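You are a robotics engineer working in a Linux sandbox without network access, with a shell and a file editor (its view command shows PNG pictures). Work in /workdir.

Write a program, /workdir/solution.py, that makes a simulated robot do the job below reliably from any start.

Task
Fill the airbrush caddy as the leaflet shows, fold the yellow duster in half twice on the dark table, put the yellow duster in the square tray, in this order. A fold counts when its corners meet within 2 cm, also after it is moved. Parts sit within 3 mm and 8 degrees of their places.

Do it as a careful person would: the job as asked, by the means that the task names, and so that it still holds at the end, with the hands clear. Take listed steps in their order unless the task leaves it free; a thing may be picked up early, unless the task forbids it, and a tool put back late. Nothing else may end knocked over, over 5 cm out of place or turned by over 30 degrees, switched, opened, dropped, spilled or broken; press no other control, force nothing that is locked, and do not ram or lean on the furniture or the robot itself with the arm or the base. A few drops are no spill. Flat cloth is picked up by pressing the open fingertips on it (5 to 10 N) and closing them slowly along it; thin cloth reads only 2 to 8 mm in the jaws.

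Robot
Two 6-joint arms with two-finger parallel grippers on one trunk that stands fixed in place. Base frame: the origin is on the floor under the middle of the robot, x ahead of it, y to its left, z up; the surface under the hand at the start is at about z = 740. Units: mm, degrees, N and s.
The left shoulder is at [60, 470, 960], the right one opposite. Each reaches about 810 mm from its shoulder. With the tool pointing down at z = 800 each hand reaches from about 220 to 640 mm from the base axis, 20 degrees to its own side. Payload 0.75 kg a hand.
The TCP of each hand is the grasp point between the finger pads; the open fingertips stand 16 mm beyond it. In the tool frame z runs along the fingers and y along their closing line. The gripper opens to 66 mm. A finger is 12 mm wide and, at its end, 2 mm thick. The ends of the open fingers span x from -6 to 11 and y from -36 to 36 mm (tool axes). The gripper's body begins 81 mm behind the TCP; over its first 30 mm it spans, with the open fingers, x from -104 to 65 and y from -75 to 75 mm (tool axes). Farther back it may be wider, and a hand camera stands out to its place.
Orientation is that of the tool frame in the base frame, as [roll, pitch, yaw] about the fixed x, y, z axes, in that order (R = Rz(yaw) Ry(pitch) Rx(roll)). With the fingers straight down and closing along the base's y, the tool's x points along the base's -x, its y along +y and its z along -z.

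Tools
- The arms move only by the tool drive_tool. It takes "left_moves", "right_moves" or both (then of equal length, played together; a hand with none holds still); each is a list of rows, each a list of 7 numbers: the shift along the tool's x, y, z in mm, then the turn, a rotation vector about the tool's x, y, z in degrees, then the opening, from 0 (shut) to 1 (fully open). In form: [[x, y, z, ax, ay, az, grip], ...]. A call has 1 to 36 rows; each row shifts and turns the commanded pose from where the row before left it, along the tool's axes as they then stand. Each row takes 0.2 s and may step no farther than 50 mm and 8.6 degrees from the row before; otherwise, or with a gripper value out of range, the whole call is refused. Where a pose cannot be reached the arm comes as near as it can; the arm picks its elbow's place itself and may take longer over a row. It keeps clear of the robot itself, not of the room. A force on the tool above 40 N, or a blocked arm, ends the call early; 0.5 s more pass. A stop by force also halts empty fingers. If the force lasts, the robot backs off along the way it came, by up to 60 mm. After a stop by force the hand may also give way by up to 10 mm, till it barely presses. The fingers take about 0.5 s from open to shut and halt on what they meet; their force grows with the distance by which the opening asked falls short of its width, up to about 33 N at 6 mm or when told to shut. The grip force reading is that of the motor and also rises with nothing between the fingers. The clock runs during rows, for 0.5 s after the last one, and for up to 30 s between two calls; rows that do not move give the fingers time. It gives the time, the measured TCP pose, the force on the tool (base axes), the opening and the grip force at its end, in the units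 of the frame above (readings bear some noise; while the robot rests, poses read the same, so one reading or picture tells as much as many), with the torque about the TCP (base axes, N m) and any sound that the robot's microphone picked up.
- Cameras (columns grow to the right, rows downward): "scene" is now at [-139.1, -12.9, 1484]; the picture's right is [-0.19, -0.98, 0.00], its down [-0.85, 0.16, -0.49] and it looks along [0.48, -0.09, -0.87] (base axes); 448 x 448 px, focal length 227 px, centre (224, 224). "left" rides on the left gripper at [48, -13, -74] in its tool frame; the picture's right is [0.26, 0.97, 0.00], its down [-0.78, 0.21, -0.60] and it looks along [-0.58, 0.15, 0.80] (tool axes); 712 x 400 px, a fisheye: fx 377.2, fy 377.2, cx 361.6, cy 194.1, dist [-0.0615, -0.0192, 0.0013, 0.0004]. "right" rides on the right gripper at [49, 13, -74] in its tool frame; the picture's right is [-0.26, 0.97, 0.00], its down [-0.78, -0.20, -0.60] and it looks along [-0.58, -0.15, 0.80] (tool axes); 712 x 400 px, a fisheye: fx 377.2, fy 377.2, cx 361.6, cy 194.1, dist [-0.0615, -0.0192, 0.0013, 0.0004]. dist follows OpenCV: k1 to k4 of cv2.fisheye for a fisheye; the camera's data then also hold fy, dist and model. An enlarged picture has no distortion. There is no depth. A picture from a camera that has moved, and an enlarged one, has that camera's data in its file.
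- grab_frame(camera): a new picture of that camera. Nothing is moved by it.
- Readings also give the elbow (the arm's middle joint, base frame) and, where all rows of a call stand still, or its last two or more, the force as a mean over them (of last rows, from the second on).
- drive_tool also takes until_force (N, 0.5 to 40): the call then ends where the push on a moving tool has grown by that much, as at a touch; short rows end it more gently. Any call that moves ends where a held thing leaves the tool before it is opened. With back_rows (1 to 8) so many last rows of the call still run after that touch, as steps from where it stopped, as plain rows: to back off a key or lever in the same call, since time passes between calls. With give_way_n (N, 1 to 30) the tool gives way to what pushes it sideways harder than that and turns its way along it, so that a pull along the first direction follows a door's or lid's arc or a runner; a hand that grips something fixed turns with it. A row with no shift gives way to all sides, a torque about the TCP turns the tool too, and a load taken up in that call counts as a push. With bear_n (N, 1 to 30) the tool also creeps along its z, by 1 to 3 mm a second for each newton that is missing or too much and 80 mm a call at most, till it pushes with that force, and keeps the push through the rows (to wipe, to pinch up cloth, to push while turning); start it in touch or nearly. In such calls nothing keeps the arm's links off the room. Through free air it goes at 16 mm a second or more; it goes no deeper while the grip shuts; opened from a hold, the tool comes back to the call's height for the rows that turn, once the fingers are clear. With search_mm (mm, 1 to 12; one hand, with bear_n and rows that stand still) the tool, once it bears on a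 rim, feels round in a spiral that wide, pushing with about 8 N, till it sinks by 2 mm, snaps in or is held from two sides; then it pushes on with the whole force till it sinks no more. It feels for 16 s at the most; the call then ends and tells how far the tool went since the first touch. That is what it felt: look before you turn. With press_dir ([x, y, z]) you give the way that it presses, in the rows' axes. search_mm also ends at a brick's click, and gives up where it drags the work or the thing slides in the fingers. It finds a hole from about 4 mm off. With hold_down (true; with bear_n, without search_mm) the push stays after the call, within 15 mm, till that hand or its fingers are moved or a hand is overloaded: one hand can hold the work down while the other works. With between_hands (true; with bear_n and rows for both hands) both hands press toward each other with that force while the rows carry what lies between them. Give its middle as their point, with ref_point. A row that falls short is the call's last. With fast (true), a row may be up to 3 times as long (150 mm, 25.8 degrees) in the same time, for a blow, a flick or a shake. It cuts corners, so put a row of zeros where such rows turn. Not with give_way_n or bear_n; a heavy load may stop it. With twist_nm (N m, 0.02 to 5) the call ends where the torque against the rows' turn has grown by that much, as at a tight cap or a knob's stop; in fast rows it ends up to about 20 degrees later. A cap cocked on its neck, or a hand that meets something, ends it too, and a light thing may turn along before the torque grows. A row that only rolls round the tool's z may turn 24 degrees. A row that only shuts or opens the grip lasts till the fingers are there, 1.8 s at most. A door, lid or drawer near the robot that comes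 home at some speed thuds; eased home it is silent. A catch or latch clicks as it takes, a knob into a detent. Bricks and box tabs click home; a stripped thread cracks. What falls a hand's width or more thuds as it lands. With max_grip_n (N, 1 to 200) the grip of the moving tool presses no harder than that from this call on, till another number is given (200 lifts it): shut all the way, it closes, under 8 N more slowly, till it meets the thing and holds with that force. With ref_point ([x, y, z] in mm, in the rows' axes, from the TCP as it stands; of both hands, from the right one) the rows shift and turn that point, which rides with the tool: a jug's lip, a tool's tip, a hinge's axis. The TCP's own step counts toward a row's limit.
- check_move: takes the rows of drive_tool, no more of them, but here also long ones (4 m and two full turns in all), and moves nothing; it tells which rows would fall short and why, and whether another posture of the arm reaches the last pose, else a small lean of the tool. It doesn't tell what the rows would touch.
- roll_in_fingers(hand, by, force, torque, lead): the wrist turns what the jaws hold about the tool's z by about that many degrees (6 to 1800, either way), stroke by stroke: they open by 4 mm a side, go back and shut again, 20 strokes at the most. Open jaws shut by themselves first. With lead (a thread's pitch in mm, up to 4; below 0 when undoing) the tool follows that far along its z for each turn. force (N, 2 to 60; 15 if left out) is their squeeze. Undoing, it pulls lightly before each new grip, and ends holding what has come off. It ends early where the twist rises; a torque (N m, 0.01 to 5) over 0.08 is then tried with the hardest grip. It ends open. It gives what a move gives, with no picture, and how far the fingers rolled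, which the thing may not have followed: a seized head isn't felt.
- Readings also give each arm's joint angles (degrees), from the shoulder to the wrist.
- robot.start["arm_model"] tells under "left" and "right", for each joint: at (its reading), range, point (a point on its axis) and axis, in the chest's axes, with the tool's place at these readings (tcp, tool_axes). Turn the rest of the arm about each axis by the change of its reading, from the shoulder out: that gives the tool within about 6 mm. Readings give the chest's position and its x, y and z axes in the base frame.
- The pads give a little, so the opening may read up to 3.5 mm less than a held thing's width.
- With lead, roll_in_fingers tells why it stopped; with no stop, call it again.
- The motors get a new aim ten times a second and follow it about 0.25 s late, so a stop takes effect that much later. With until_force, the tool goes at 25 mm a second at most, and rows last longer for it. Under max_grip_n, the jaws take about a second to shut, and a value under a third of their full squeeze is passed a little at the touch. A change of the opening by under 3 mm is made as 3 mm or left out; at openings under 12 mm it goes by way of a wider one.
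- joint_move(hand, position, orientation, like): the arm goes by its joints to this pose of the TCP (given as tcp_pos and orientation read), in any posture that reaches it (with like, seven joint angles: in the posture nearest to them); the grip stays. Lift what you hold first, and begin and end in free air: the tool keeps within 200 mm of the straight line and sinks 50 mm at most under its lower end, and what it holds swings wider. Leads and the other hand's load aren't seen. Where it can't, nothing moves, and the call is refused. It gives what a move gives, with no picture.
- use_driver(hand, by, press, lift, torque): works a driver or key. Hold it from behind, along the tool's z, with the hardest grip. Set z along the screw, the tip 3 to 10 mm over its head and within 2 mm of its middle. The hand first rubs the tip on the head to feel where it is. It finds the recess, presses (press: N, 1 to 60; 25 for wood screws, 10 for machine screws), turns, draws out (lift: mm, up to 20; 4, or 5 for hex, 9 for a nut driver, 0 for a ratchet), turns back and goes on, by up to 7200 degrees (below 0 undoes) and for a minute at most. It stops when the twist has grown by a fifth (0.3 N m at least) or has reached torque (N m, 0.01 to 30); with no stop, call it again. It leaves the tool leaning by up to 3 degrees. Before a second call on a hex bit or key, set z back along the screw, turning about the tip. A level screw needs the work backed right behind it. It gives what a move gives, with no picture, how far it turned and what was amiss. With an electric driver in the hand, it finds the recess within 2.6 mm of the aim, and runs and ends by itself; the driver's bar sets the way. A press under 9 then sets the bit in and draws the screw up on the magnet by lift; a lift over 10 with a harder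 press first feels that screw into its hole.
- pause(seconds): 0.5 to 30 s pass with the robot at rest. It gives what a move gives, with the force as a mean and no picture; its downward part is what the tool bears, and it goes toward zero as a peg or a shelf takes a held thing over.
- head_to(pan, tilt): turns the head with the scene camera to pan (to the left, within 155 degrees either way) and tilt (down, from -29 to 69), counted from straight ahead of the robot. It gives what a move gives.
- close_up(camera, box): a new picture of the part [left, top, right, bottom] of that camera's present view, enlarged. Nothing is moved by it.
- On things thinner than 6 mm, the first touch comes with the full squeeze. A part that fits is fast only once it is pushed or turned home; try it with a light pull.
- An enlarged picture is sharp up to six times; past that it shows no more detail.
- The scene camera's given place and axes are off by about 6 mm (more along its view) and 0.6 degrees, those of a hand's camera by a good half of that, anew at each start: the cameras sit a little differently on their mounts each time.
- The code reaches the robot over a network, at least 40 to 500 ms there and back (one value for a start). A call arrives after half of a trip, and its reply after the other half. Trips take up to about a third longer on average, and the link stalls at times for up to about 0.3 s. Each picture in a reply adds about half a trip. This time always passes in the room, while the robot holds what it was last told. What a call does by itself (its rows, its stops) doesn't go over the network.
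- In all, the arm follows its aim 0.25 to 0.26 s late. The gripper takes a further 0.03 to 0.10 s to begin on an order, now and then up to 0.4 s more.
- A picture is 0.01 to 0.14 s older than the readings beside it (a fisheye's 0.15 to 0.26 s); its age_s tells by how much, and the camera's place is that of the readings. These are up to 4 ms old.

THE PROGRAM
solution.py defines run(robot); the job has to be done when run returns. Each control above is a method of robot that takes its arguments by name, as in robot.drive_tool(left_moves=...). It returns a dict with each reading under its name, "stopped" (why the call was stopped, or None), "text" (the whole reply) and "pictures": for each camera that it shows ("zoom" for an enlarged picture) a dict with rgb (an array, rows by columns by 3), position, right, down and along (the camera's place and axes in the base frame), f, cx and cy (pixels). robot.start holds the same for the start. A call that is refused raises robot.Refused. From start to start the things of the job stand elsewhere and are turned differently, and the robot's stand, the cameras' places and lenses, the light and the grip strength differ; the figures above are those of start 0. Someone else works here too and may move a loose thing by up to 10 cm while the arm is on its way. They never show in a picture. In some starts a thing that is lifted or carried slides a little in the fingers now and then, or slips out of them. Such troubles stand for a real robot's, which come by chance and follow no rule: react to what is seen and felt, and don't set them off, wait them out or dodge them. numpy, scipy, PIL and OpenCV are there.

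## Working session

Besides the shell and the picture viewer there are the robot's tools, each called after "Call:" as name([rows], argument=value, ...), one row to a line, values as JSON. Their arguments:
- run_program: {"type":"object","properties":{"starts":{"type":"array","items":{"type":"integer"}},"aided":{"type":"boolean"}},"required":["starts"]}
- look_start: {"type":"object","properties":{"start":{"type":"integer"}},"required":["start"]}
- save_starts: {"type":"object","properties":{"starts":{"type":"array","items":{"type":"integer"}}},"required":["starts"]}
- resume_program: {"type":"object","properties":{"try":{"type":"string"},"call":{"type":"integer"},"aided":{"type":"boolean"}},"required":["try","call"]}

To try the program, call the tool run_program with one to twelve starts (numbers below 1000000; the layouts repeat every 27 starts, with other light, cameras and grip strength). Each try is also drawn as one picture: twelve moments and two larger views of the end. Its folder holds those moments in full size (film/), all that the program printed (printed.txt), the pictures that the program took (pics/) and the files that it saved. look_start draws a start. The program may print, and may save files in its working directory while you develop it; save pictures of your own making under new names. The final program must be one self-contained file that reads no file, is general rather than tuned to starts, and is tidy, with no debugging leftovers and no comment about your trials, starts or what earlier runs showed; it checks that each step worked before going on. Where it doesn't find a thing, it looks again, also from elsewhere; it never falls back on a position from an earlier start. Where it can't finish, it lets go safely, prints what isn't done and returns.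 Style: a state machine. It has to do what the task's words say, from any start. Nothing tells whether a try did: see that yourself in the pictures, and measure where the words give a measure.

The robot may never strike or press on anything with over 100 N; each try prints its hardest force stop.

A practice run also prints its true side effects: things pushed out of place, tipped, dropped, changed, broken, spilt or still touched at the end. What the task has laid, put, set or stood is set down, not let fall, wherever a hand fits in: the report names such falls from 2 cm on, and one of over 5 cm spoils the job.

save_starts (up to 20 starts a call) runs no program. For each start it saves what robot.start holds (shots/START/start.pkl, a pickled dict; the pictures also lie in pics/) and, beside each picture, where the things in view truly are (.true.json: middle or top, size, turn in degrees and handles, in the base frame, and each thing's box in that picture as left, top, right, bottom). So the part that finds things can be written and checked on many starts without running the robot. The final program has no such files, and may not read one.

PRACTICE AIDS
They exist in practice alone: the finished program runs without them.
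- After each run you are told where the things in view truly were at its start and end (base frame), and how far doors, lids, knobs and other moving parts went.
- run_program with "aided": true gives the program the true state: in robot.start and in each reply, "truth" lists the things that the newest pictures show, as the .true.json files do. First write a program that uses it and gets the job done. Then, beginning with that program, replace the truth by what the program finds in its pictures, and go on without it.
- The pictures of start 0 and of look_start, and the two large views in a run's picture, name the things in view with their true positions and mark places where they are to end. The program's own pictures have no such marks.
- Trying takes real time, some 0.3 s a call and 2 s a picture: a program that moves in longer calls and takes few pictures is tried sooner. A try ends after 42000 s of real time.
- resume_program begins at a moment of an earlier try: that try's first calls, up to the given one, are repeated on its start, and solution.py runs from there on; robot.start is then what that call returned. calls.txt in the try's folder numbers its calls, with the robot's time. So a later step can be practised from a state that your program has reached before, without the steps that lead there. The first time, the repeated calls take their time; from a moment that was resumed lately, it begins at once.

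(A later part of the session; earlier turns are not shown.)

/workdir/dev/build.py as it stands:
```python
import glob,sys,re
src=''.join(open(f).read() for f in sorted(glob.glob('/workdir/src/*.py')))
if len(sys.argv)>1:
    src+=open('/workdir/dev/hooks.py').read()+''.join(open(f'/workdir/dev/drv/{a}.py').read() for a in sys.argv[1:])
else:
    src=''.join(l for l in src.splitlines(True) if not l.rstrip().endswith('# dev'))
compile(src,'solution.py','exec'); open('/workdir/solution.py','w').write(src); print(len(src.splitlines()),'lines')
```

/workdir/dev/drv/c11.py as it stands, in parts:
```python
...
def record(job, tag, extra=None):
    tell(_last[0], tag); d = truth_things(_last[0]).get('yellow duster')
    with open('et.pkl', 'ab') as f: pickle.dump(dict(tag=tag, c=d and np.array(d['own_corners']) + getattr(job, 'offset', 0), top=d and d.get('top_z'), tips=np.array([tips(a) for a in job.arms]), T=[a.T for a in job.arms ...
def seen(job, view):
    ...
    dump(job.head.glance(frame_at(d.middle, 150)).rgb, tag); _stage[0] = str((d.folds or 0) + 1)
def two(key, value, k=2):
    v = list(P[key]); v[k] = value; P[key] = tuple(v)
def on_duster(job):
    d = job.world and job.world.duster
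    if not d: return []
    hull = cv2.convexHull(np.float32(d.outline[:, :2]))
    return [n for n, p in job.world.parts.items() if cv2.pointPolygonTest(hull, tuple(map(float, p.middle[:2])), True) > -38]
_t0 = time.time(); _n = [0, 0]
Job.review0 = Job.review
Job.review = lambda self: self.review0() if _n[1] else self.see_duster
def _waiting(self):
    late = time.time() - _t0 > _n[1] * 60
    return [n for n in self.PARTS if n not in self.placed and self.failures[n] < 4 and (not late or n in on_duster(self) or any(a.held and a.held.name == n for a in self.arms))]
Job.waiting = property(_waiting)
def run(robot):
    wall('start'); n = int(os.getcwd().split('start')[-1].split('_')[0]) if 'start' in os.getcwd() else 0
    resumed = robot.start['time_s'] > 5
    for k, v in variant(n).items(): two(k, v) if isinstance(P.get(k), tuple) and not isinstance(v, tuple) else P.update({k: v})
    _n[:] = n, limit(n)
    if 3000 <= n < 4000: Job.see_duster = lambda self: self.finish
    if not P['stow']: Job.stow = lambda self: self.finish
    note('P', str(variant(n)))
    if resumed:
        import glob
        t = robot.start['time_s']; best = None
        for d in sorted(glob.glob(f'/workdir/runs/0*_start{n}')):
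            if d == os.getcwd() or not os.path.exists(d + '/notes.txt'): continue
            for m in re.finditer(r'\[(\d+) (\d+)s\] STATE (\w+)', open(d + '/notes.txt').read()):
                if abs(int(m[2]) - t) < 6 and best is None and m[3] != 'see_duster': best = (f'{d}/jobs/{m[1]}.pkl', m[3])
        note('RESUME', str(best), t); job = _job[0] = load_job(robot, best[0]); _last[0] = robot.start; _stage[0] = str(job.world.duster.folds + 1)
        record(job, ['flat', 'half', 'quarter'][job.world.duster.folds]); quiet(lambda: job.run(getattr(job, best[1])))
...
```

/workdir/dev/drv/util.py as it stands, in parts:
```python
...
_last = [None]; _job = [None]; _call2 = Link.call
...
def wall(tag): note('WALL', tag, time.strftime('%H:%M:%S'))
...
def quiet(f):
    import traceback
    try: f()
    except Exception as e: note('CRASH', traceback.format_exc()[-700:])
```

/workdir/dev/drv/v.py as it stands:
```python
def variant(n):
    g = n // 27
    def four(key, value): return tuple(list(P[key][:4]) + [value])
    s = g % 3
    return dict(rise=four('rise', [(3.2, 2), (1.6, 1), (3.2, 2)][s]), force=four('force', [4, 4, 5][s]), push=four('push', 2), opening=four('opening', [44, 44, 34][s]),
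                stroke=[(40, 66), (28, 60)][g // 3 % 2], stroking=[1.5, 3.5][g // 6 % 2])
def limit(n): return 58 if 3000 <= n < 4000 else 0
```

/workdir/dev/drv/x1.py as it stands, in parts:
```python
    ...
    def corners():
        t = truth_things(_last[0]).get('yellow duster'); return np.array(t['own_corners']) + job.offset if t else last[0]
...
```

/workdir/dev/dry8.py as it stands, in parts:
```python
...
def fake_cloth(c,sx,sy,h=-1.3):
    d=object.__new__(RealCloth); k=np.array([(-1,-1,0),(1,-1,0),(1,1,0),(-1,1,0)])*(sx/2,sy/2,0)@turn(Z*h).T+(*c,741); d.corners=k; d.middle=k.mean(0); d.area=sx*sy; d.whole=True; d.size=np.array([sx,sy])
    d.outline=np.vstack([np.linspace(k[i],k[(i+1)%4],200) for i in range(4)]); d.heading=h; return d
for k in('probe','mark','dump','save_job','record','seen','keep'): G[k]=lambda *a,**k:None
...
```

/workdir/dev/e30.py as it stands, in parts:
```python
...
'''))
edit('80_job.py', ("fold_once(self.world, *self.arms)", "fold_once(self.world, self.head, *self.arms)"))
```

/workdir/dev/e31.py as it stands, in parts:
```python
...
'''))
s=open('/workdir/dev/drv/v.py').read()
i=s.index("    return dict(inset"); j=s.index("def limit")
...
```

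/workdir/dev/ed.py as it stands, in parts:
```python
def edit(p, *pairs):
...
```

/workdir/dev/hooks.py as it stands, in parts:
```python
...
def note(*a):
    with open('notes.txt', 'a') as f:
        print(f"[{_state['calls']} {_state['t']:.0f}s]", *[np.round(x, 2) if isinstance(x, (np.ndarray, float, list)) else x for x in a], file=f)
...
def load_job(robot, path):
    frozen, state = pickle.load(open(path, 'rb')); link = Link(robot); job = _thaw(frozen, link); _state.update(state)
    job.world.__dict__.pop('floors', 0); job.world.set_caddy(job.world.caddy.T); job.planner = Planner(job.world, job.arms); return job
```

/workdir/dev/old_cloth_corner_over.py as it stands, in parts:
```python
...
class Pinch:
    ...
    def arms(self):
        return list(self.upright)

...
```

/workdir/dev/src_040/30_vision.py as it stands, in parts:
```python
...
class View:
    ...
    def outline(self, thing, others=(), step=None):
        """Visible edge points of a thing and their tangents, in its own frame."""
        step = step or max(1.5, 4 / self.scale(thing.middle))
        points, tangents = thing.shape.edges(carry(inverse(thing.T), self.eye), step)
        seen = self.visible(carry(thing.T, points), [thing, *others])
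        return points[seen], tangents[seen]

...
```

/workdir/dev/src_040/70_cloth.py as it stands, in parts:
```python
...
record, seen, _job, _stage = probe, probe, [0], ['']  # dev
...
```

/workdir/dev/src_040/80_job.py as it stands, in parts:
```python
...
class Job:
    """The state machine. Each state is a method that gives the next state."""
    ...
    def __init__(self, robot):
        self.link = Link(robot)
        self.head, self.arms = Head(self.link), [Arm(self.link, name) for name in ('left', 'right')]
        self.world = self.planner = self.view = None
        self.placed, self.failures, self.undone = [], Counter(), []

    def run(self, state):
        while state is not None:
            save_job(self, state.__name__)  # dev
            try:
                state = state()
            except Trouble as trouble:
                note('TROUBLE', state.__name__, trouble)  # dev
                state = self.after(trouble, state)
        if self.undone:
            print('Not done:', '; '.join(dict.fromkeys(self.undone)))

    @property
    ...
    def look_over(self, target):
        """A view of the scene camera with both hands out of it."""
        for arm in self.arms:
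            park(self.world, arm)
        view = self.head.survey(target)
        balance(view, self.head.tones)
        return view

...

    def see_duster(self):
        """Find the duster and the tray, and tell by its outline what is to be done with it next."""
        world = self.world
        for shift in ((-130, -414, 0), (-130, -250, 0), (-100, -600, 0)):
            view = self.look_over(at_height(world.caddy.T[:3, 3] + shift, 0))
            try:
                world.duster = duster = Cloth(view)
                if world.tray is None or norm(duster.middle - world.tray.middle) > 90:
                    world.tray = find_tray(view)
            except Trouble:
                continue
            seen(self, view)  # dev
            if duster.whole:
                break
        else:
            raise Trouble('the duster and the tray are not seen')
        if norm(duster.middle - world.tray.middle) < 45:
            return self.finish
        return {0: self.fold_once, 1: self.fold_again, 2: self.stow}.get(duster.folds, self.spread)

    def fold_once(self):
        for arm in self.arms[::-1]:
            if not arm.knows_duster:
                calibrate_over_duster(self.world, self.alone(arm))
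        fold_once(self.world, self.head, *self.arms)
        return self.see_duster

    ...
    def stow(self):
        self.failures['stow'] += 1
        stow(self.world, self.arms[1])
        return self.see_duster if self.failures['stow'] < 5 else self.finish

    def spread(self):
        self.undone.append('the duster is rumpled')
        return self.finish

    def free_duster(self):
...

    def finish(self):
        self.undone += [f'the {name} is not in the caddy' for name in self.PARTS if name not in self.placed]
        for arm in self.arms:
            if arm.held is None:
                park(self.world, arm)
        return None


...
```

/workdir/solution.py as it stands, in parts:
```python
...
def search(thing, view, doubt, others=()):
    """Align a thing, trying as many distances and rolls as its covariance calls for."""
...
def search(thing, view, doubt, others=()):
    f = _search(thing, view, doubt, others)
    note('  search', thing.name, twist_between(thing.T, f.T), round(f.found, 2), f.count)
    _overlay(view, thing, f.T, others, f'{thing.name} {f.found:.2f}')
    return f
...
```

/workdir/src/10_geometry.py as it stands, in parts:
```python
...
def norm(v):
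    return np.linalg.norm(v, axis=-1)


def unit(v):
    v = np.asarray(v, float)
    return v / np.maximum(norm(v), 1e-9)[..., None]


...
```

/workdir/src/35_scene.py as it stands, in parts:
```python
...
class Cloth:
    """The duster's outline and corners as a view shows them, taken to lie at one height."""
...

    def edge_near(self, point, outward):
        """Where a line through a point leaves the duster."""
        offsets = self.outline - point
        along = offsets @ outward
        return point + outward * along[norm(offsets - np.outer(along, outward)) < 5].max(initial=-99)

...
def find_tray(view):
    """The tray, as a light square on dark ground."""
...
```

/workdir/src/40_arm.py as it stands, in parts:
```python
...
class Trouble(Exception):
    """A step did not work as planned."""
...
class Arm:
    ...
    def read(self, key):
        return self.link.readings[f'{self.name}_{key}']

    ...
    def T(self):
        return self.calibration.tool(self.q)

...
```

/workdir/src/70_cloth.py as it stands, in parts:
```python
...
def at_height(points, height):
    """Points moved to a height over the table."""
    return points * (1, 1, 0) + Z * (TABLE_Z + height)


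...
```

```bash
cd /workdir/dev; python - <<'EOF'
from ed import edit
edit('35_scene.py',("""    def edge_near(self, point, outward):""",'''    def notch(self, corner):
        """The width of the step that the outline has at a corner where the layers' own corners do not meet."""
        hull = np.sort(cv2.convexHull(np.float32(self.outline[:, :2]), returnPoints=False).ravel())
        widths = [0]
        for stretch, end in zip(np.split(self.outline, hull)[1:], self.outline[np.roll(hull, -1)]):
            chord = end - stretch[0]
            depth = norm(np.cross(stretch - end, unit(chord))).max()
            if depth > max(6.5, 0.18 * norm(chord)) and norm(end - chord / 2 - self.corners[corner]) < 50:
                widths.append(norm(chord))
        return max(widths)

    def edge_near(self, point, outward):'''))
edit('80_job.py',(("    def see_duster(self):","    def fold_once(self):"),'''    def locate_duster(self):
        """Find the duster, and the tray unless the duster covers it."""
        world = self.world
        for shift in ((-130, -414, 0), (-130, -250, 0), (-100, -600, 0)):
            view = self.look_over(at_height(world.caddy.T[:3, 3] + shift, 0))
            with suppress(Trouble):
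                world.duster = Cloth(view)
                if world.tray is None or norm(world.duster.middle - world.tray.middle) > 90:
                    world.tray = find_tray(view)
                seen(self, view)  # dev
                if world.duster.whole:
                    return world.duster
        raise Trouble('the duster and the tray are not seen')

    def see_duster(self):
        """Tell by the duster's outline how far the work on it has got, and whether it is good."""
        duster = self.locate_duster()
        stowed = norm(duster.middle - self.world.tray.middle) < 45
        note('notch', duster.notch(0), duster.notch(1))  # dev
        if duster.folds is None or (stowed and duster.folds < 2):
            self.undone.append('the duster is rumpled' + ' and not in the tray' * (not stowed))
            return self.finish
        if stowed:
            return self.finish
        if duster.folds == 2 and duster.notch(0) > 20:
            self.undone.append('the corners of the folded duster do not meet')
        return (self.fold_once, self.fold_again, self.stow)[duster.folds]

'''),
("""        self.failures['stow'] += 1
        stow(self.world, self.arms[1])
        return self.see_duster if self.failures['stow'] < 5 else self.finish

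    def spread(self):
        self.undone.append('the duster is rumpled')
        return self.finish
""","""        stow(self.world, self.arms[1])
        return self.see_duster
"""))
EOF
grep -n "tray" ../src/50_plan.py; cat ../src/50_plan.py
```

```text
9:        self.parts, self.duster, self.tray = {}, None, None
26:        return [self.table, self.board, self.caddy] + ([self.tray] if self.tray else [])


# ---------------------------------------------------------------- planning

class World:
    """What is known of the table and the things on it."""

    def __init__(self, caddy):
        self.parts, self.duster, self.tray = {}, None, None
        self.disproved = []     # names and places of matches that a closer look did not bear out
        self.set_caddy(caddy)

    def set_caddy(self, caddy):
        self.caddy = Thing('caddy', CADDY, caddy, spread(0.15, 0.08))
        self.board = Thing('board', BOARD, caddy @ BOARD_FROM_CADDY)
        self.table = Thing('table', Block((-2000, -2000, 0), (2000, 2000, TABLE_Z)), np.eye(4))
        self.table_edge, self.board_edge = caddy[0, 3] - 297, caddy[1, 3] - 151
        # The hands stay off the wall behind the caddy, the leaflet stand beside it and the robot's own base.
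        self.walls = [Thing('wall', Block((175, -2000, -10), (900, 2000, 900)), caddy),
                      Thing('leaflet', Block((0, -640, -20), (200, -155, 305)), caddy @ pose(turn(Y * 22), (14, 0, -10))),
                      Thing('robot', Block((-500, -2000, 0), (176, 2000, 890)), np.eye(4))]

    @property
    def floors(self):
        """What things may stand on."""
        return [self.table, self.board, self.caddy] + ([self.tray] if self.tray else [])

    def place(self, name):
        """The pose of a part when it is in the caddy."""
        if name == 'airbrush':
            return self.caddy.T @ Caddy.GROOVE
        return self.caddy.T @ pose(position=(*KIT[name][2], Caddy.FLOOR))

    def error(self, part):
        """Distance and angle of a part from its place."""
        placed = part.at(self.place(part.name))
        return norm(part.middle - placed.middle), apart(part, placed)

    def fits(self, part):
        off, turned = self.error(part)
        return off < 2.7 and turned < 6

    def reachable(self, points):
        """Whether points are over the open table tops."""
        x, y, _ = np.moveaxis(carry(inverse(self.caddy.T), points), -1, 0)
        return (x > -300) & (x < np.where(y > -165, 170, 25))

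    def others(self, name=None):
        return [part for part in self.parts.values() if part.name != name]

    def clearance(self, poses, cloud, skip=None, off_walls=0):
        """Least distance of a cloud in the tool frame from everything, for each pose.
        The fingertips may come three times as near to what things stand on."""
        points = (cloud @ np.swapaxes(poses[:, :3, :3], 1, 2) + poses[:, None, :3, 3]).reshape(-1, 3)
        gap = np.full(len(points), 40.0)
        low = np.flatnonzero(points[:, 2] < TABLE_Z + 130)
        for thing in self.floors:
            gap[low] = np.minimum(gap[low], thing.distance(points[low]))
        gap *= np.tile(np.where(abs(cloud[:, 2] - Fingers.TIP + 4) < 7, 3, 1), len(poses))
        for thing in self.others(skip):
            near = low[((points[low] - thing.middle) ** 2).sum(1) < (thing.shape.reach + 30) ** 2]
            gap[near] = np.minimum(gap[near], thing.distance(points[near]))
        for thing in self.walls:
            gap[thing.distance(points) < off_walls] = -1
        return gap.reshape(len(poses), -1).min(1)

    def has_room(self, part):
        """Whether a part would lie flat at its pose, with room round it."""
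        points = carry(part.T, part.shape.surface(8)[0])
        on_board = self.board.distance(points * (1, 1, 0) + Z * (BOARD_Z - 5)) < 0
        return on_board.all() == on_board.any() and all(other.distance(points).min() > 14 for other in self.others(part.name) + [self.caddy])

    def free_spots(self, skip):
        """Roomy places on the board, or failing that on the duster, to put a part down for a new grip."""
        grid = np.stack(np.meshgrid(np.arange(-140, 0, 20), np.arange(-120, 121, 20), 0), -1).reshape(-1, 3)
        spots = [(point, 0) for point in carry(self.board.T, grid)]
        if self.duster is not None:
            middle = self.duster.middle
            spots += [(middle + (x, y, 0), 3) for x in range(-90, 91, 30) for y in range(-90, 91, 30)]
        points = np.array([point for point, _ in spots])
        room = np.min([thing.distance(points + 15 * Z) for thing in self.others(skip) + [self.caddy]], 0)
        chosen = []
        for index in np.argsort([extra * 30 - min(gap, 70) for gap, (_, extra) in zip(room, spots)]):
            if room[index] > 32 and all(norm(points[index] - other) > 75 for other, _ in chosen):
                chosen.append(spots[index])
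        return chosen


PLAY = 8.0      # how much wider than a part the fingers open
PAD = np.array([3.5, 0, Fingers.TIP - 3.7])     # the point of the pads that a part's axis runs through
HAND_CAMERA = np.array([48.0, 0, -74])
OVER_GROOVE = 3.7       # the fingertips are on the caddy before the airbrush is at the bottom of its groove


def hand_cloud(arm, opening):
    return np.vstack([Fingers(opening).points(), hand_points(arm.side)])


def load_cloud(arm, opening=0):
    """Points on a hand and on what it holds."""
    cloud = hand_cloud(arm, max(arm.opening, opening))
    return cloud if arm.held is None else np.vstack([cloud, carry(arm.held.T, arm.held.shape.surface(9)[0])])


class Holds:
    """The ways to hold a part, or only a given one: tool poses in its frame, widths and costs."""

    def __init__(self, shape, only=None):
        self.spins = np.array([pose(turn(Z * spin)) for spin in range(0, 1 if shape is AIRBRUSH else 360, 10)])
        if only:
            self.T, self.width, self.cost = only[0][None], np.array([only[1]]), np.zeros(1)
            return
        if shape is AIRBRUSH:
            leans, rolls = range(40, 141, 10), range(0, 360, 10)
            grips = [(BARREL_AXIS, 6.3, height, extra) for height, extra in ((-11, 0), (2, 0.3), (-28, 1.5), (36, 2))]
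            grips.append((shifted(VALVE_AXIS, -Z * 1.6), 5.5, 20, 2.5))      # to roll it over from its other side
            options = [(grip, roll, side * lean) for grip in grips[:4] for roll in rolls for lean in leans for side in (1, -1)]
            options += [(grips[4], roll, lean) for roll in (-90, 90) for lean in range(-180, 180, 4)]
        else:
            shoulder = shape.z[shape.r > shape.radius - 0.3].max()
            grips = [(np.eye(4), shape.radius, shoulder - below, extra) for below, extra in ((8, 0), (4, 0.5), (14, 0.3))]
            if shape.height > shoulder + 15:
                grips.append((np.eye(4), 8.2, shoulder + 10, 3))
            leans = (0, 8, 16, 24, 32, 38, 43, 47, 51, 55, 60, 67, 78, 90)
            options = [(grip, 0, lean) for grip in grips for lean in sorted({*leans, *np.negative(leans)})]
        T = np.array([axis @ pose(pointing(roll, lean), Z * height) @ pose(position=-PAD)
                      for (axis, _, height, _), roll, lean in options])
        width, cost = np.array([(2 * grip[1], grip[3]) for grip, _, _ in options]).T
        clouds = {w: np.vstack([Fingers(w + PLAY).points(), hand_points(1), hand_points(-1)]) for w in set(width)}
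        free = np.array([shape.distance(carry(tool, clouds[w])).min() > 2 for tool, w in zip(T, width)])
        if shape is not AIRBRUSH and shape.height < 35:
            # Seen from straight above, a short part does not show how it leans.
            sight = unit(T[:, :3, :3] @ HAND_CAMERA + T[:, :3, 3] - shape.middle)
            cost = cost + 2.5 * np.clip((sight[:, 2] - np.cos(20 * RAD)) / 0.04, 0, 1)
        self.T, self.width, self.cost = T[free], width[free], cost[free]


def posture_cost(arm, poses):
    """How awkward tool poses are for the arm; infinite where it can't take them."""
    q = arm.calibration.joints(poses)
    margin = arm.margin(q)
    cost = (np.maximum(1 - margin / (20, 6, 10, 40, 14, 14), 0) ** 2).sum(-1) * 3
    cost += (q[..., 3] / 110) ** 2 + (q[..., 5] / 170) ** 2 + (np.maximum(48 - q[..., 2], 0) / 16) ** 2
    return np.where(margin.min(-1) > 0, cost, np.inf)


def best_tools(world, arm, part, holds, wanted, needs_view):
    """For each wanted hold of a part at its pose: the least cost and the tool pose that has it."""
    poses = part.T @ holds.spins[:, None] @ holds.T[None]
    lean = np.arccos(np.clip(-poses[..., 2, 2], -1, 1)) / RAD
    camera_dip = -np.arcsin(np.clip(poses[..., 2, 0], -1, 1)) / RAD
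    askew = np.arcsin(np.clip(abs(poses[..., 2, 1]), 0, 1)) / RAD
    cost = (lean / 40) ** 2 + (askew / 8) ** 2 + needs_view * np.minimum(np.maximum(camera_dip - 12, 0) / 8, 3) ** 2
    cost[(lean > 72) | (askew > 40) | ~wanted] = np.inf
    open_ = np.isfinite(cost)
    cost[open_] += posture_cost(arm, poses[open_]) + 0.3 * posture_cost(arm, shifted(poses[open_], Z * 85))
    for width in set(holds.width):
        open_ = np.isfinite(cost) & (holds.width == width)
        if open_.any():
            gap = world.clearance(poses[open_], hand_cloud(arm, width + PLAY), part.name, 10)
            cost[open_] += np.where(gap > 2.5, np.maximum(10 - gap, 0) ** 2 / 8, np.inf)
    best, columns = cost.argmin(0), np.arange(len(holds.T))
    return cost[best, columns], poses[best, columns]


class Move:
    """One arm takes a part with one hold from where it is to a goal."""

    def __init__(self, cost, arm, part, width, pick, goal, place, final):
        self.cost, self.arm, self.part, self.width = cost, arm, part, width
        self.pick, self.goal, self.place, self.final = pick, goal, place, final


class Planner:
    """Chooses the next move for a part: into its place, or to a spot from where that is easier."""
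    DETOUR = 7.0

    def __init__(self, world, arms):
        self.world, self.arms, self.holds = world, arms, {}
        self.random = np.random.default_rng(0)

    def rests(self, part, spot, as_it_lies=False):
        """Poses in which a part may rest at a spot, each with the poses to let go at and their costs."""
        if as_it_lies:
            attitudes = [turn(Z * heading) @ part.T[:3, :3] for heading in range(0, 360, 30)]
            rests = [pose(rotation, spot - rotation @ part.shape.middle) for rotation in attitudes]
            sunk = spot[2] - carry(rests[0], part.shape.surface(3)[0])[:, 2].min()
            rests = [shifted(T, Z * sunk) for T in rests]
            return [(T, [(T, 0)]) for T in rests if self.world.has_room(part.at(T))]
        if part.shape is AIRBRUSH:
            flat = [pose(turn(Z * heading), spot + Z * BARREL.radius) for heading in range(30, 390, 30)]
            return [(T, [(self.rolled(T, roll), roll / 25) for roll in (0, 25, 50, 68)]) for T in flat if self.world.has_room(part.at(T))]
        return [(pose(position=spot), [(pose(position=spot), 0)])]

    @staticmethod
    def rolled(T, roll):
        """The airbrush with its valve raised; let go so, it rolls back by itself."""
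        trigger = 16 * np.sin(roll * RAD) + 4 * np.cos(roll * RAD)
        return shifted(T, Z * max(trigger - BARREL.radius, 0)) @ pose(turn(X * roll))

    def goal(self, part):
        return shifted(self.world.place(part.name), Z * OVER_GROOVE * (part.shape is AIRBRUSH))

    def next_move(self, part, failures):
        world, goal = self.world, self.goal(part)
        if part.name not in self.holds:
            self.holds[part.name] = Holds(part.shape)
        holds = self.holds[part.name]
        every = np.ones(len(holds.T), bool)
        hold_cost = holds.cost + self.random.uniform(0, 1.5 * failures, len(holds.T))
        picks = {arm: best_tools(world, arm, part, holds, every, True) for arm in self.arms}
        places = {arm: best_tools(world, arm, part.at(goal), holds, every, True) for arm in self.arms}

        def cheapest(arm, target, placing, extra, final):
            total = picks[arm][0] + placing[0] + hold_cost + extra + (arm is not self.arms[0])
            k = total.argmin()
            return Move(total[k], arm, part, holds.width[k], picks[arm][1][k], target, placing[1][k], final)

        def onward(arm, rest):
            """What the move after this one costs: into the caddy, or a roll of the airbrush onto its other side."""
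            placing = places[arm][0]
            if part.shape is AIRBRUSH and rest[2, 2] < 0:
                over = self.rolled(pose(turn(Z * bearing(rest[:3, 0])), rest[:3, 3]), 68)
                placing = best_tools(world, arm, part.at(over), holds, every, False)[0] + self.DETOUR
            return (best_tools(world, arm, part.at(rest), holds, np.isfinite(placing), True)[0] + placing + holds.cost).min()

        best = min((cheapest(arm, goal, places[arm], 0, True) for arm in self.arms), key=lambda move: move.cost)
        floor = self.DETOUR + min(cost.min() for cost, _ in picks.values()) + min(cost.min() for cost, _ in places.values())
        lying = part.T[2, 2] < (-0.9 if part.shape is AIRBRUSH else 0.3)
        for as_it_lies, (spot, spot_cost) in itertools.product((False, True)[:1 + lying], world.free_spots(part.name)):
            for rest, releases in self.rests(part, spot, as_it_lies):
                if floor + spot_cost + 1.5 + 12 * as_it_lies > best.cost:
                    continue
                ahead = self.DETOUR + spot_cost + min(onward(arm, rest) for arm in self.arms)
                for arm, (release, extra) in itertools.product(self.arms, releases):
                    placing = best_tools(world, arm, part.at(release), holds, picks[arm][0] + ahead + extra < best.cost, False)
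                    best = min(best, cheapest(arm, release, placing, ahead + extra, False), key=lambda move: move.cost)
        if not np.isfinite(best.cost):
            raise Trouble(f'no way to take the {part.name}')
        return best

    def rid(self, arm, may_place):
        """A move that puts what the arm already holds into its place, or else down at a free spot."""
        held, tool = arm.held, arm.T
        hold = Holds(held.shape, (inverse(held.T), arm.opening + 1))
        options = [(self.goal(held), 0, True)] * may_place
        for as_it_lies, (spot, spot_cost) in itertools.product((False, True), self.world.free_spots(held.name)):
            options += [(release, self.DETOUR + spot_cost + extra + 15 * as_it_lies, False)
                        for _, releases in self.rests(held.at(tool @ held.T), spot, as_it_lies) for release, extra in releases]
        best = Move(np.inf, *[None] * 7)
        for goal, extra, final in options:
            if extra < best.cost:
                (cost,), (place,) = best_tools(self.world, arm, held.at(goal), hold, np.ones(1, bool), final)
                best = min(best, Move(cost + extra, arm, held, hold.width[0], None, goal, place, final), key=lambda move: move.cost)
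        if not np.isfinite(best.cost):
            raise Trouble(f'no place to put the {held.name} down')
        return best


def raised(T, height):
    return shifted(T, Z * np.maximum(height - T[..., 2, 3], 0)[..., None])


def travel_route(world, arm, goal, opening, margin=12):
    """Up, across and down to a pose, as low as there is room for the hand and its load."""
    start, calibration, cloud = arm.T, arm.calibration, load_cloud(arm, opening)
    heights = np.arange(min(start[2, 3], goal[2, 3]), 1150, 15)
    for height, pull in sorted(itertools.product(heights, (0, 60, 130)), key=lambda way: way[0] + 0.7 * way[1]):
        a, b = raised(start, height), raised(goal, height)
        qa, qb = calibration.joints(a), calibration.joints(b)
        if min(arm.margin(qa).min(), arm.margin(qb).min()) < -1.4:
            continue
        count = max(row_count(a, b, 0.9), int(abs(qb - qa).max() / 5.5) + 2, pull // 10)

        def across(share):
            poses = raised(calibration.tool(qa + (qb - qa) * share[:, None]), height)
            homeward = unit((arm.chain.shoulder - poses[:, :3, 3]) * (1, 1, 0))
            return shifted(poses, homeward * pull * np.sin(np.pi * share)[:, None])

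        fine = across(np.linspace(0, 1, 3 * count))
        if arm.margin(calibration.joints(fine)).min() > -1.4 and world.clearance(fine, cloud).min() > margin:
            up = straight(start, a, 0.45) if a[2, 3] > start[2, 3] + 0.5 else fine[:0]
            down = straight(b, goal) if b[2, 3] > goal[2, 3] + 0.5 else fine[:0]
            return arm.route(np.concatenate([up, across(eased(count)), down])), len(up)
    raise Trouble('no free way for the hand')


def travel(world, arm, goal, opening=None, margin=12):
    """Go to a pose over everything; the fingers take their new opening on the way across."""
    now = arm.grip * arm.WIDEST
    opening = now if opening is None else opening
    route, rising = travel_route(world, arm, goal, opening, margin)
    if not arm.aim_known:
        if rising:
            arm.follow(route[:rising], free=False)
        arm.jump(route[rising - 1] if rising else arm.q)
        route, rising = route[rising:], 0
    arm.follow(route, np.where(np.arange(len(route)) < rising, now, opening))


def clear_above(world, arm, T, cloud, skip=None, least=25):
    """The lowest pose straight above T where a cloud has room."""
    poses = shifted(np.tile(T, (14, 1, 1)), np.outer(least + 8 * np.arange(14), Z))
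    return poses[np.argmax(np.r_[world.clearance(poses, cloud, skip)[:-1] > 14, True])]


def viewpoint(world, arm, target, distance, heading, lean=0, room=50):
    """A tool pose from which the hand camera sees a target, as near to the wished one as the arm allows."""
    options = np.array(list(itertools.product(range(-180, 180, 15), range(-50, 51, 10), (1, 1.25, 1.6, 2.1))))
    poses = np.tile(np.eye(4), (len(options), 1, 1))
    poses[:, :3, :3] = hinge(Z, options[:, 0]) @ hinge(-Y, options[:, 1]) @ pointing(0)
    sight = unit((-0.36, 0.12 * arm.side, 0.93)) * distance * options[:, 2:] + arm.calibration.mount[:3, 3]
    poses[:, :3, 3] = target - (poses[:, :3, :3] @ sight[..., None])[..., 0]
    cost = (posture_cost(arm, poses) + (wrap(options[:, 0] - heading) / 30) ** 2 + ((options[:, 1] - lean) / 20) ** 2
            + 6 * (options[:, 2] - 1))
    cost[poses[:, 2, 3] < TABLE_Z + 95 + room] = np.inf
    order = np.argsort(cost)[:min(300, np.isfinite(cost).sum())]
    if len(order):
        order = order[world.clearance(poses[order], hand_cloud(arm, arm.WIDEST)) > min(room, 35)]
    if not len(order):
        raise Trouble('no pose to look from')
    return poses[order[0]]
```

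```bash
cd /workdir/dev; python - <<'EOF'
from ed import edit
edit('80_job.py',(("    def see_duster(self):","    def fold_once(self):"),'''    def see_duster(self):
        """Tell by the duster's outline how far the work on it has got."""
        duster = self.locate_duster()
        in_tray = norm(duster.middle - self.world.tray.middle) < 45
        self.stowed = in_tray and duster.folds == 2
        self.failures[duster.folds] += 1
        note('notch', duster.notch(0), duster.notch(1))  # dev
        if in_tray or duster.folds is None or self.failures[duster.folds] > 5:
            return self.finish
        if duster.folds == 2 and duster.notch(0) > 20:
            self.undone.append('the corners of the duster do not meet')
        return (self.fold_once, self.fold_again, self.stow)[duster.folds]

'''),
("self.placed, self.failures, self.undone = [], Counter(), []","self.placed, self.stowed, self.failures, self.undone = [], False, Counter(), []"),
("""        if self.undone:
            print('Not done:', '; '.join(dict.fromkeys(self.undone)))
""","""        self.undone += [f'the {name} is not in the caddy' for name in self.PARTS if name not in self.placed]
        self.undone += ['the duster is not in the tray, folded twice'] * (not self.stowed)
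        if self.undone:
            print('Not done:', '; '.join(dict.fromkeys(self.undone)))
"""),
("""    def finish(self):
        self.undone += [f'the {name} is not in the caddy' for name in self.PARTS if name not in self.placed]
""","""    def finish(self):
"""))
import re
s=open('drv/c11.py').read()
s=s.replace("P=dict(P), ","P={}, ")
a=s.index("def two(key"); b=s.index("def on_duster")
s=s[:a]+s[b:]
a=s.index("_t0 = time.time()")
s=s[:a]+'''_t0 = time.time(); _n = [0, 0]
def cloth_only():
    Job.review = lambda self: self.see_duster
    Job.waiting = property(lambda self: [n for n in self.PARTS if n not in self.placed and self.failures[n] < 4 and (n in on_duster(self) or any(a.held and a.held.name == n for a in self.arms))])
def run(robot):
    wall('start'); n = _n[0] = int(os.getcwd().split('start')[-1].split('_')[0]) if 'start' in os.getcwd() else 0
    resumed = robot.start['time_s'] > 5
    if 3000 <= n < 4000: Job.see_duster = lambda self: self.finish
    elif 4000 <= n < 20000: cloth_only()
    variant(n)
    if resumed:
        import glob
        t = robot.start['time_s']; best = None
        for d in sorted(glob.glob(f'/workdir/runs/0*_start{n}')):
            if d == os.getcwd() or not os.path.exists(d + '/notes.txt'): continue
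            for m in re.finditer(r'\\[(\\d+) (\\d+)s\\] STATE (\\w+)', open(d + '/notes.txt').read()):
                if abs(int(m[2]) - t) < 6 and best is None and m[3] != 'see_duster': best = (f'{d}/jobs/{m[1]}.pkl', m[3])
        note('RESUME', str(best), t); job = _job[0] = load_job(robot, best[0]); _last[0] = robot.start; _stage[0] = str(job.world.duster.folds + 1)
        record(job, ['flat', 'half', 'quarter'][job.world.duster.folds]); quiet(lambda: job.run(getattr(job, best[1])))
    else:
        job = _job[0] = Job(robot); quiet(lambda: job.run(job.survey))
    wall('end')
'''
open('drv/c11.py','w').write(s)
open('drv/v.py','w').write("def variant(n): pass\n")
s=open('dry8.py').read()
s=s.replace("d.heading=h; return d","d.heading=h; d.span=(1,-1,-1,1)@k/2; d.width=norm(k[3]-k[0]); return d")
open('dry8.py','w').write(s)
EOF
cat fake.py; python build.py util c11 v; python dry8.py "Pinch.left_behind=lambda *a:0; View.visible=lambda s,p,o:np.ones(len(p),bool)" 0,5,8,18,21,26
```

```text
import pickle,json,sys,os,time
os.environ.setdefault('OPENBLAS_NUM_THREADS','1')
os.makedirs('/tmp/fake',exist_ok=True); os.chdir('/tmp/fake'); open('notes.txt','w')
G={}; exec(compile(open('/workdir/solution.py').read(),'/workdir/solution.py','exec'),G); globals().update(G)
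class Fake:
    class Refused(Exception): pass
    def __init__(s,run):
        n=int(run.split('start')[1])%27; s.tiles=pickle.load(open(f'/workdir/dev/cache/{run}.pkl','rb'))[0]; s.k=-1
        s.start=pickle.load(open(f'/workdir/shots/{n}/start.pkl','rb')); s.r={k:v for k,v in s.start.items() if k!='pictures'}; s.aim={}; s.t=0; s.width=10; s.pics=0
        s.truth=[t for c in('scene','left','right') for t in json.load(open(f'/workdir/shots/{n}/pics/000_{c}.true.json'))['things']]
    def put(s,h,T):
        c=Chain(1 if h=='left' else -1); s.aim[h]=T; q=c.joints(T); assert abs(c.forward(q)-T).max()<8,('reach',q)
        old=np.delete(s.r[h+'_joint angles'],2); w=np.array([.3,.7,.5,.25,.15,.35]); b=np.array([0,1.2,.5,0,0,0])
        s.r[h+'_joint angles']=np.insert(np.clip(old,q+b-w,q+b+w),2,0)
    def rep(s,**k): return dict(s.r,stopped=None,text='',time_s=s.t,truth=s.truth,**k)
    def joint_move(s,hand,position,orientation,like=None): s.t+=2; s.put(hand,pose(Rotation.from_euler('xyz',orientation,degrees=True).as_matrix(),position)); return s.rep()
    def head_to(s,**k): return s.rep()
    def grab_frame(s,camera): return s.rep(pictures=s.start['pictures'])
    def close_up(s,camera,box):
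        if camera=='scene': s.k+=1; return s.rep(pictures={'zoom':s.tiles[s.k%6]})
        s.pics+=1; s.t+=.5; return s.rep(pictures={'zoom':dict(s.start['pictures'][camera],rgb=np.zeros((712,712,3),'u1'),cx=356,cy=356)})
    def drive_tool(s,**k):
        for h in('left','right'):
            rows=k.get(h+'_moves',[]); assert len(rows)<=36
            for r in rows:
                assert norm(r[:3])<=50 and norm(r[3:6])<=8.6
                s.put(h,s.aim[h]@pose(turn(r[3:6]),r[:3])); s.r[h+'_opening']=r[6]*66 or s.width
        s.t+=.2*max(len(k.get(h+'_moves',[])) for h in('left','right'))+.8
        return s.rep()
real=G['_search']
G['search']=lambda thing,view,doubt,others=():Fit(thing.T,np.eye(6)*50,1.,100)
em=View.edge_match
View.edge_match=lambda s,t,o=():em(s,t,o) if s.hand is None else 1
def ex(world,arm,name): hover(world,arm,world.parts[name].middle,130+world.parts[name].shape.reach); p=world.parts[name]; p.plain=True; p.T=pose(turn(Z*bearing(p.T[:3,0])),(*p.T[:2,3],756.3)) if name=='airbrush' and ex.n else p.T; ex.n+=name=='airbrush'
G["examine"]=ex; G["limit"]=lambda n:999
G['pickle']=type('P',(),{'dump':lambda *a:0,'load':pickle.load}); G['board_tones']=lambda v,w,f=board_tones:f(v,w) if v.hand is None else None; G['balance']=lambda v,r:setattr(v,'balance',r)
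init=Handler.__init__
def hi(s,w,m): init(s,w,m); s.arm.link.robot.width=m.width
Handler.__init__=hi
if __name__=="__main__":
    Job.see_duster=lambda s:s.finish
    for n in sys.argv[1:]:
        ex.n=0; note('=====',n); f=Fake(n); t=time.time(); G['run'](f); print(n,'sim',round(f.t),'pics',f.pics,'cpu',round(time.time()-t))
2925 lines
0 (422, -174) [20,0,[10,46,-35],[-2,32,133]][24,-16,4,0] v[-29,188,165] | [-4,[-17,33,160]][-4,0] v[218,201] | [0,[9,81,-50]][0,0] vNone 247 5
5 (522, -24) [20,4,[20,40,-62],[-4,60,140]][28,-20,16,4] v[-31,183,164] | [-4,[-13,38,149]][-4,0] v[218,210] | [8,[13,83,-54]][8,0] vNone 247 5
8 (522, 26) [16,4,[17,40,-63],[-4,68,143]][24,-8,20,8] v[-34,183,187] | [-4,[-12,45,151]][-4,0] v[218,230] | [20,[22,72,-56]][20,0] vNone 247 5
18 (422, 27) [16,4,[18,29,-57],[-4,58,153]][16,-4,8,4] v[-33,183,159] | [-4,[-15,40,162]][-4,0] v[218,210] | [4,[10,81,-45]][4,0] vNone 247 6
21 (422, -124) [20,4,[13,39,-41],[-6,41,143]][24,-16,4,0] v[-30,183,166] | [-4,[-17,33,160]][-4,0] v[218,201] | [0,[9,81,-50]][0,0] vNone 246 6
26 (522, -124) [20,4,[15,50,-52],[-5,53,134]][28,-24,12,4] v[-31,183,164] | [-4,[-13,37,148]][-4,0] v[218,201] | [8,[13,82,-55]][8,0] vNone 249 6
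```

```bash
cd /workdir/dev; cat > lint.py <<'EOF'
import ast,builtins,symtable,re,collections
src=open('/workdir/solution.py').read(); tree=ast.parse(src)
top=symtable.symtable(src,'s','exec'); defined={s.get_name() for s in top.get_symbols() if s.is_assigned() or s.is_imported() or s.is_namespace()}
used=set()
def walk(t):
    for s in t.get_symbols():
        if s.is_referenced() and (t is top or s.is_global()):
            used.add(s.get_name())
            if s.get_name() not in defined and not hasattr(builtins,s.get_name()): print('UNDEFINED',s.get_name(),t.get_name())
        if t is not top and t.get_type()=='function' and s.is_local() and not s.is_referenced() and s.get_name() not in('_','self','.0'):
            def free(c): return any((x.get_name()==s.get_name() and x.is_free()) for x in c.get_symbols()) or any(free(k) for k in c.get_children())
            if not any(free(c) for c in t.get_children()): print('unused local',t.get_name(),s.get_name())
    for c in t.get_children(): walk(c)
walk(top)
print('unused globals',sorted(defined-used))
loads=collections.Counter(n.attr for n in ast.walk(tree) if isinstance(n,ast.Attribute) and isinstance(n.ctx,ast.Load)); names={n.id for n in ast.walk(tree) if isinstance(n,ast.Name) and isinstance(n.ctx,ast.Load)}
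st={n.attr for n in ast.walk(tree) if isinstance(n,ast.Attribute) and isinstance(n.ctx,ast.Store)}
for c in tree.body:
    if isinstance(c,ast.ClassDef):
        for m in c.body:
            if isinstance(m,ast.FunctionDef) and not m.name.startswith('__'): st.add(m.name)
            if isinstance(m,ast.Assign): st|={n.id for t in m.targets for n in ast.walk(t) if isinstance(n,ast.Name)}
print('unused attrs',sorted(a for a in st if not loads[a] and a not in names))
print('long lines',[(i+1,len(l)) for i,l in enumerate(src.splitlines()) if len(l)>135])
print([l for l in src.splitlines() if re.search(r'# dev|note\(|open\(|pickle|truth',l)])
EOF
python build.py; python lint.py; python build.py util c11 v
```

```text
2720 lines
unused local __init__ faint
unused local distance points
unused local edges eye
unused local edges step
unused local points inner
unused local points outer
unused local points x
unused local edges eye
unused local edges step
unused local edges back
unused local edges front
unused local edges inner
unused local edges outer
unused local edges far
unused local edges tip
unused local hand_points side
unused local colour_match normals
unused local __init__ gx
unused local __init__ gy
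unused local fit others
unused local align tangents
unused local align T
unused local align reaches
unused local search pivot
unused local survey left
unused local survey top
unused local balance pixels
unused local right_way_up others
unused local matches best
unused local edges eye
unused local edges step
unused local sensitivity now
unused local straight twist
unused local levers q
unused local levers point
unused local drive relax
unused local settle point
unused local settle within
unused local settle weights
unused local others name
unused local free_spots middle
unused local __init__ leans
unused local __init__ rolls
unused local __init__ clouds
unused local rests sunk
unused local rid spot_cost
unused local clear_above arm
unused local frame_round margin
unused local frame_round points
unused local withdraw world
unused local inspect pads
unused local seat short
unused local through legs
unused local through twist
unused local go turned
unused local go play
unused local press force
unused local shutting start
unused local shutting most
unused local let_go T
unused local let_go way
unused local missing parts
unused local missing misled
unused globals ['run']
unused attrs []
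long lines [(1023, 139), (1595, 141), (1716, 138), (2027, 152), (2224, 138), (2347, 141)]
[]
2925 lines
```

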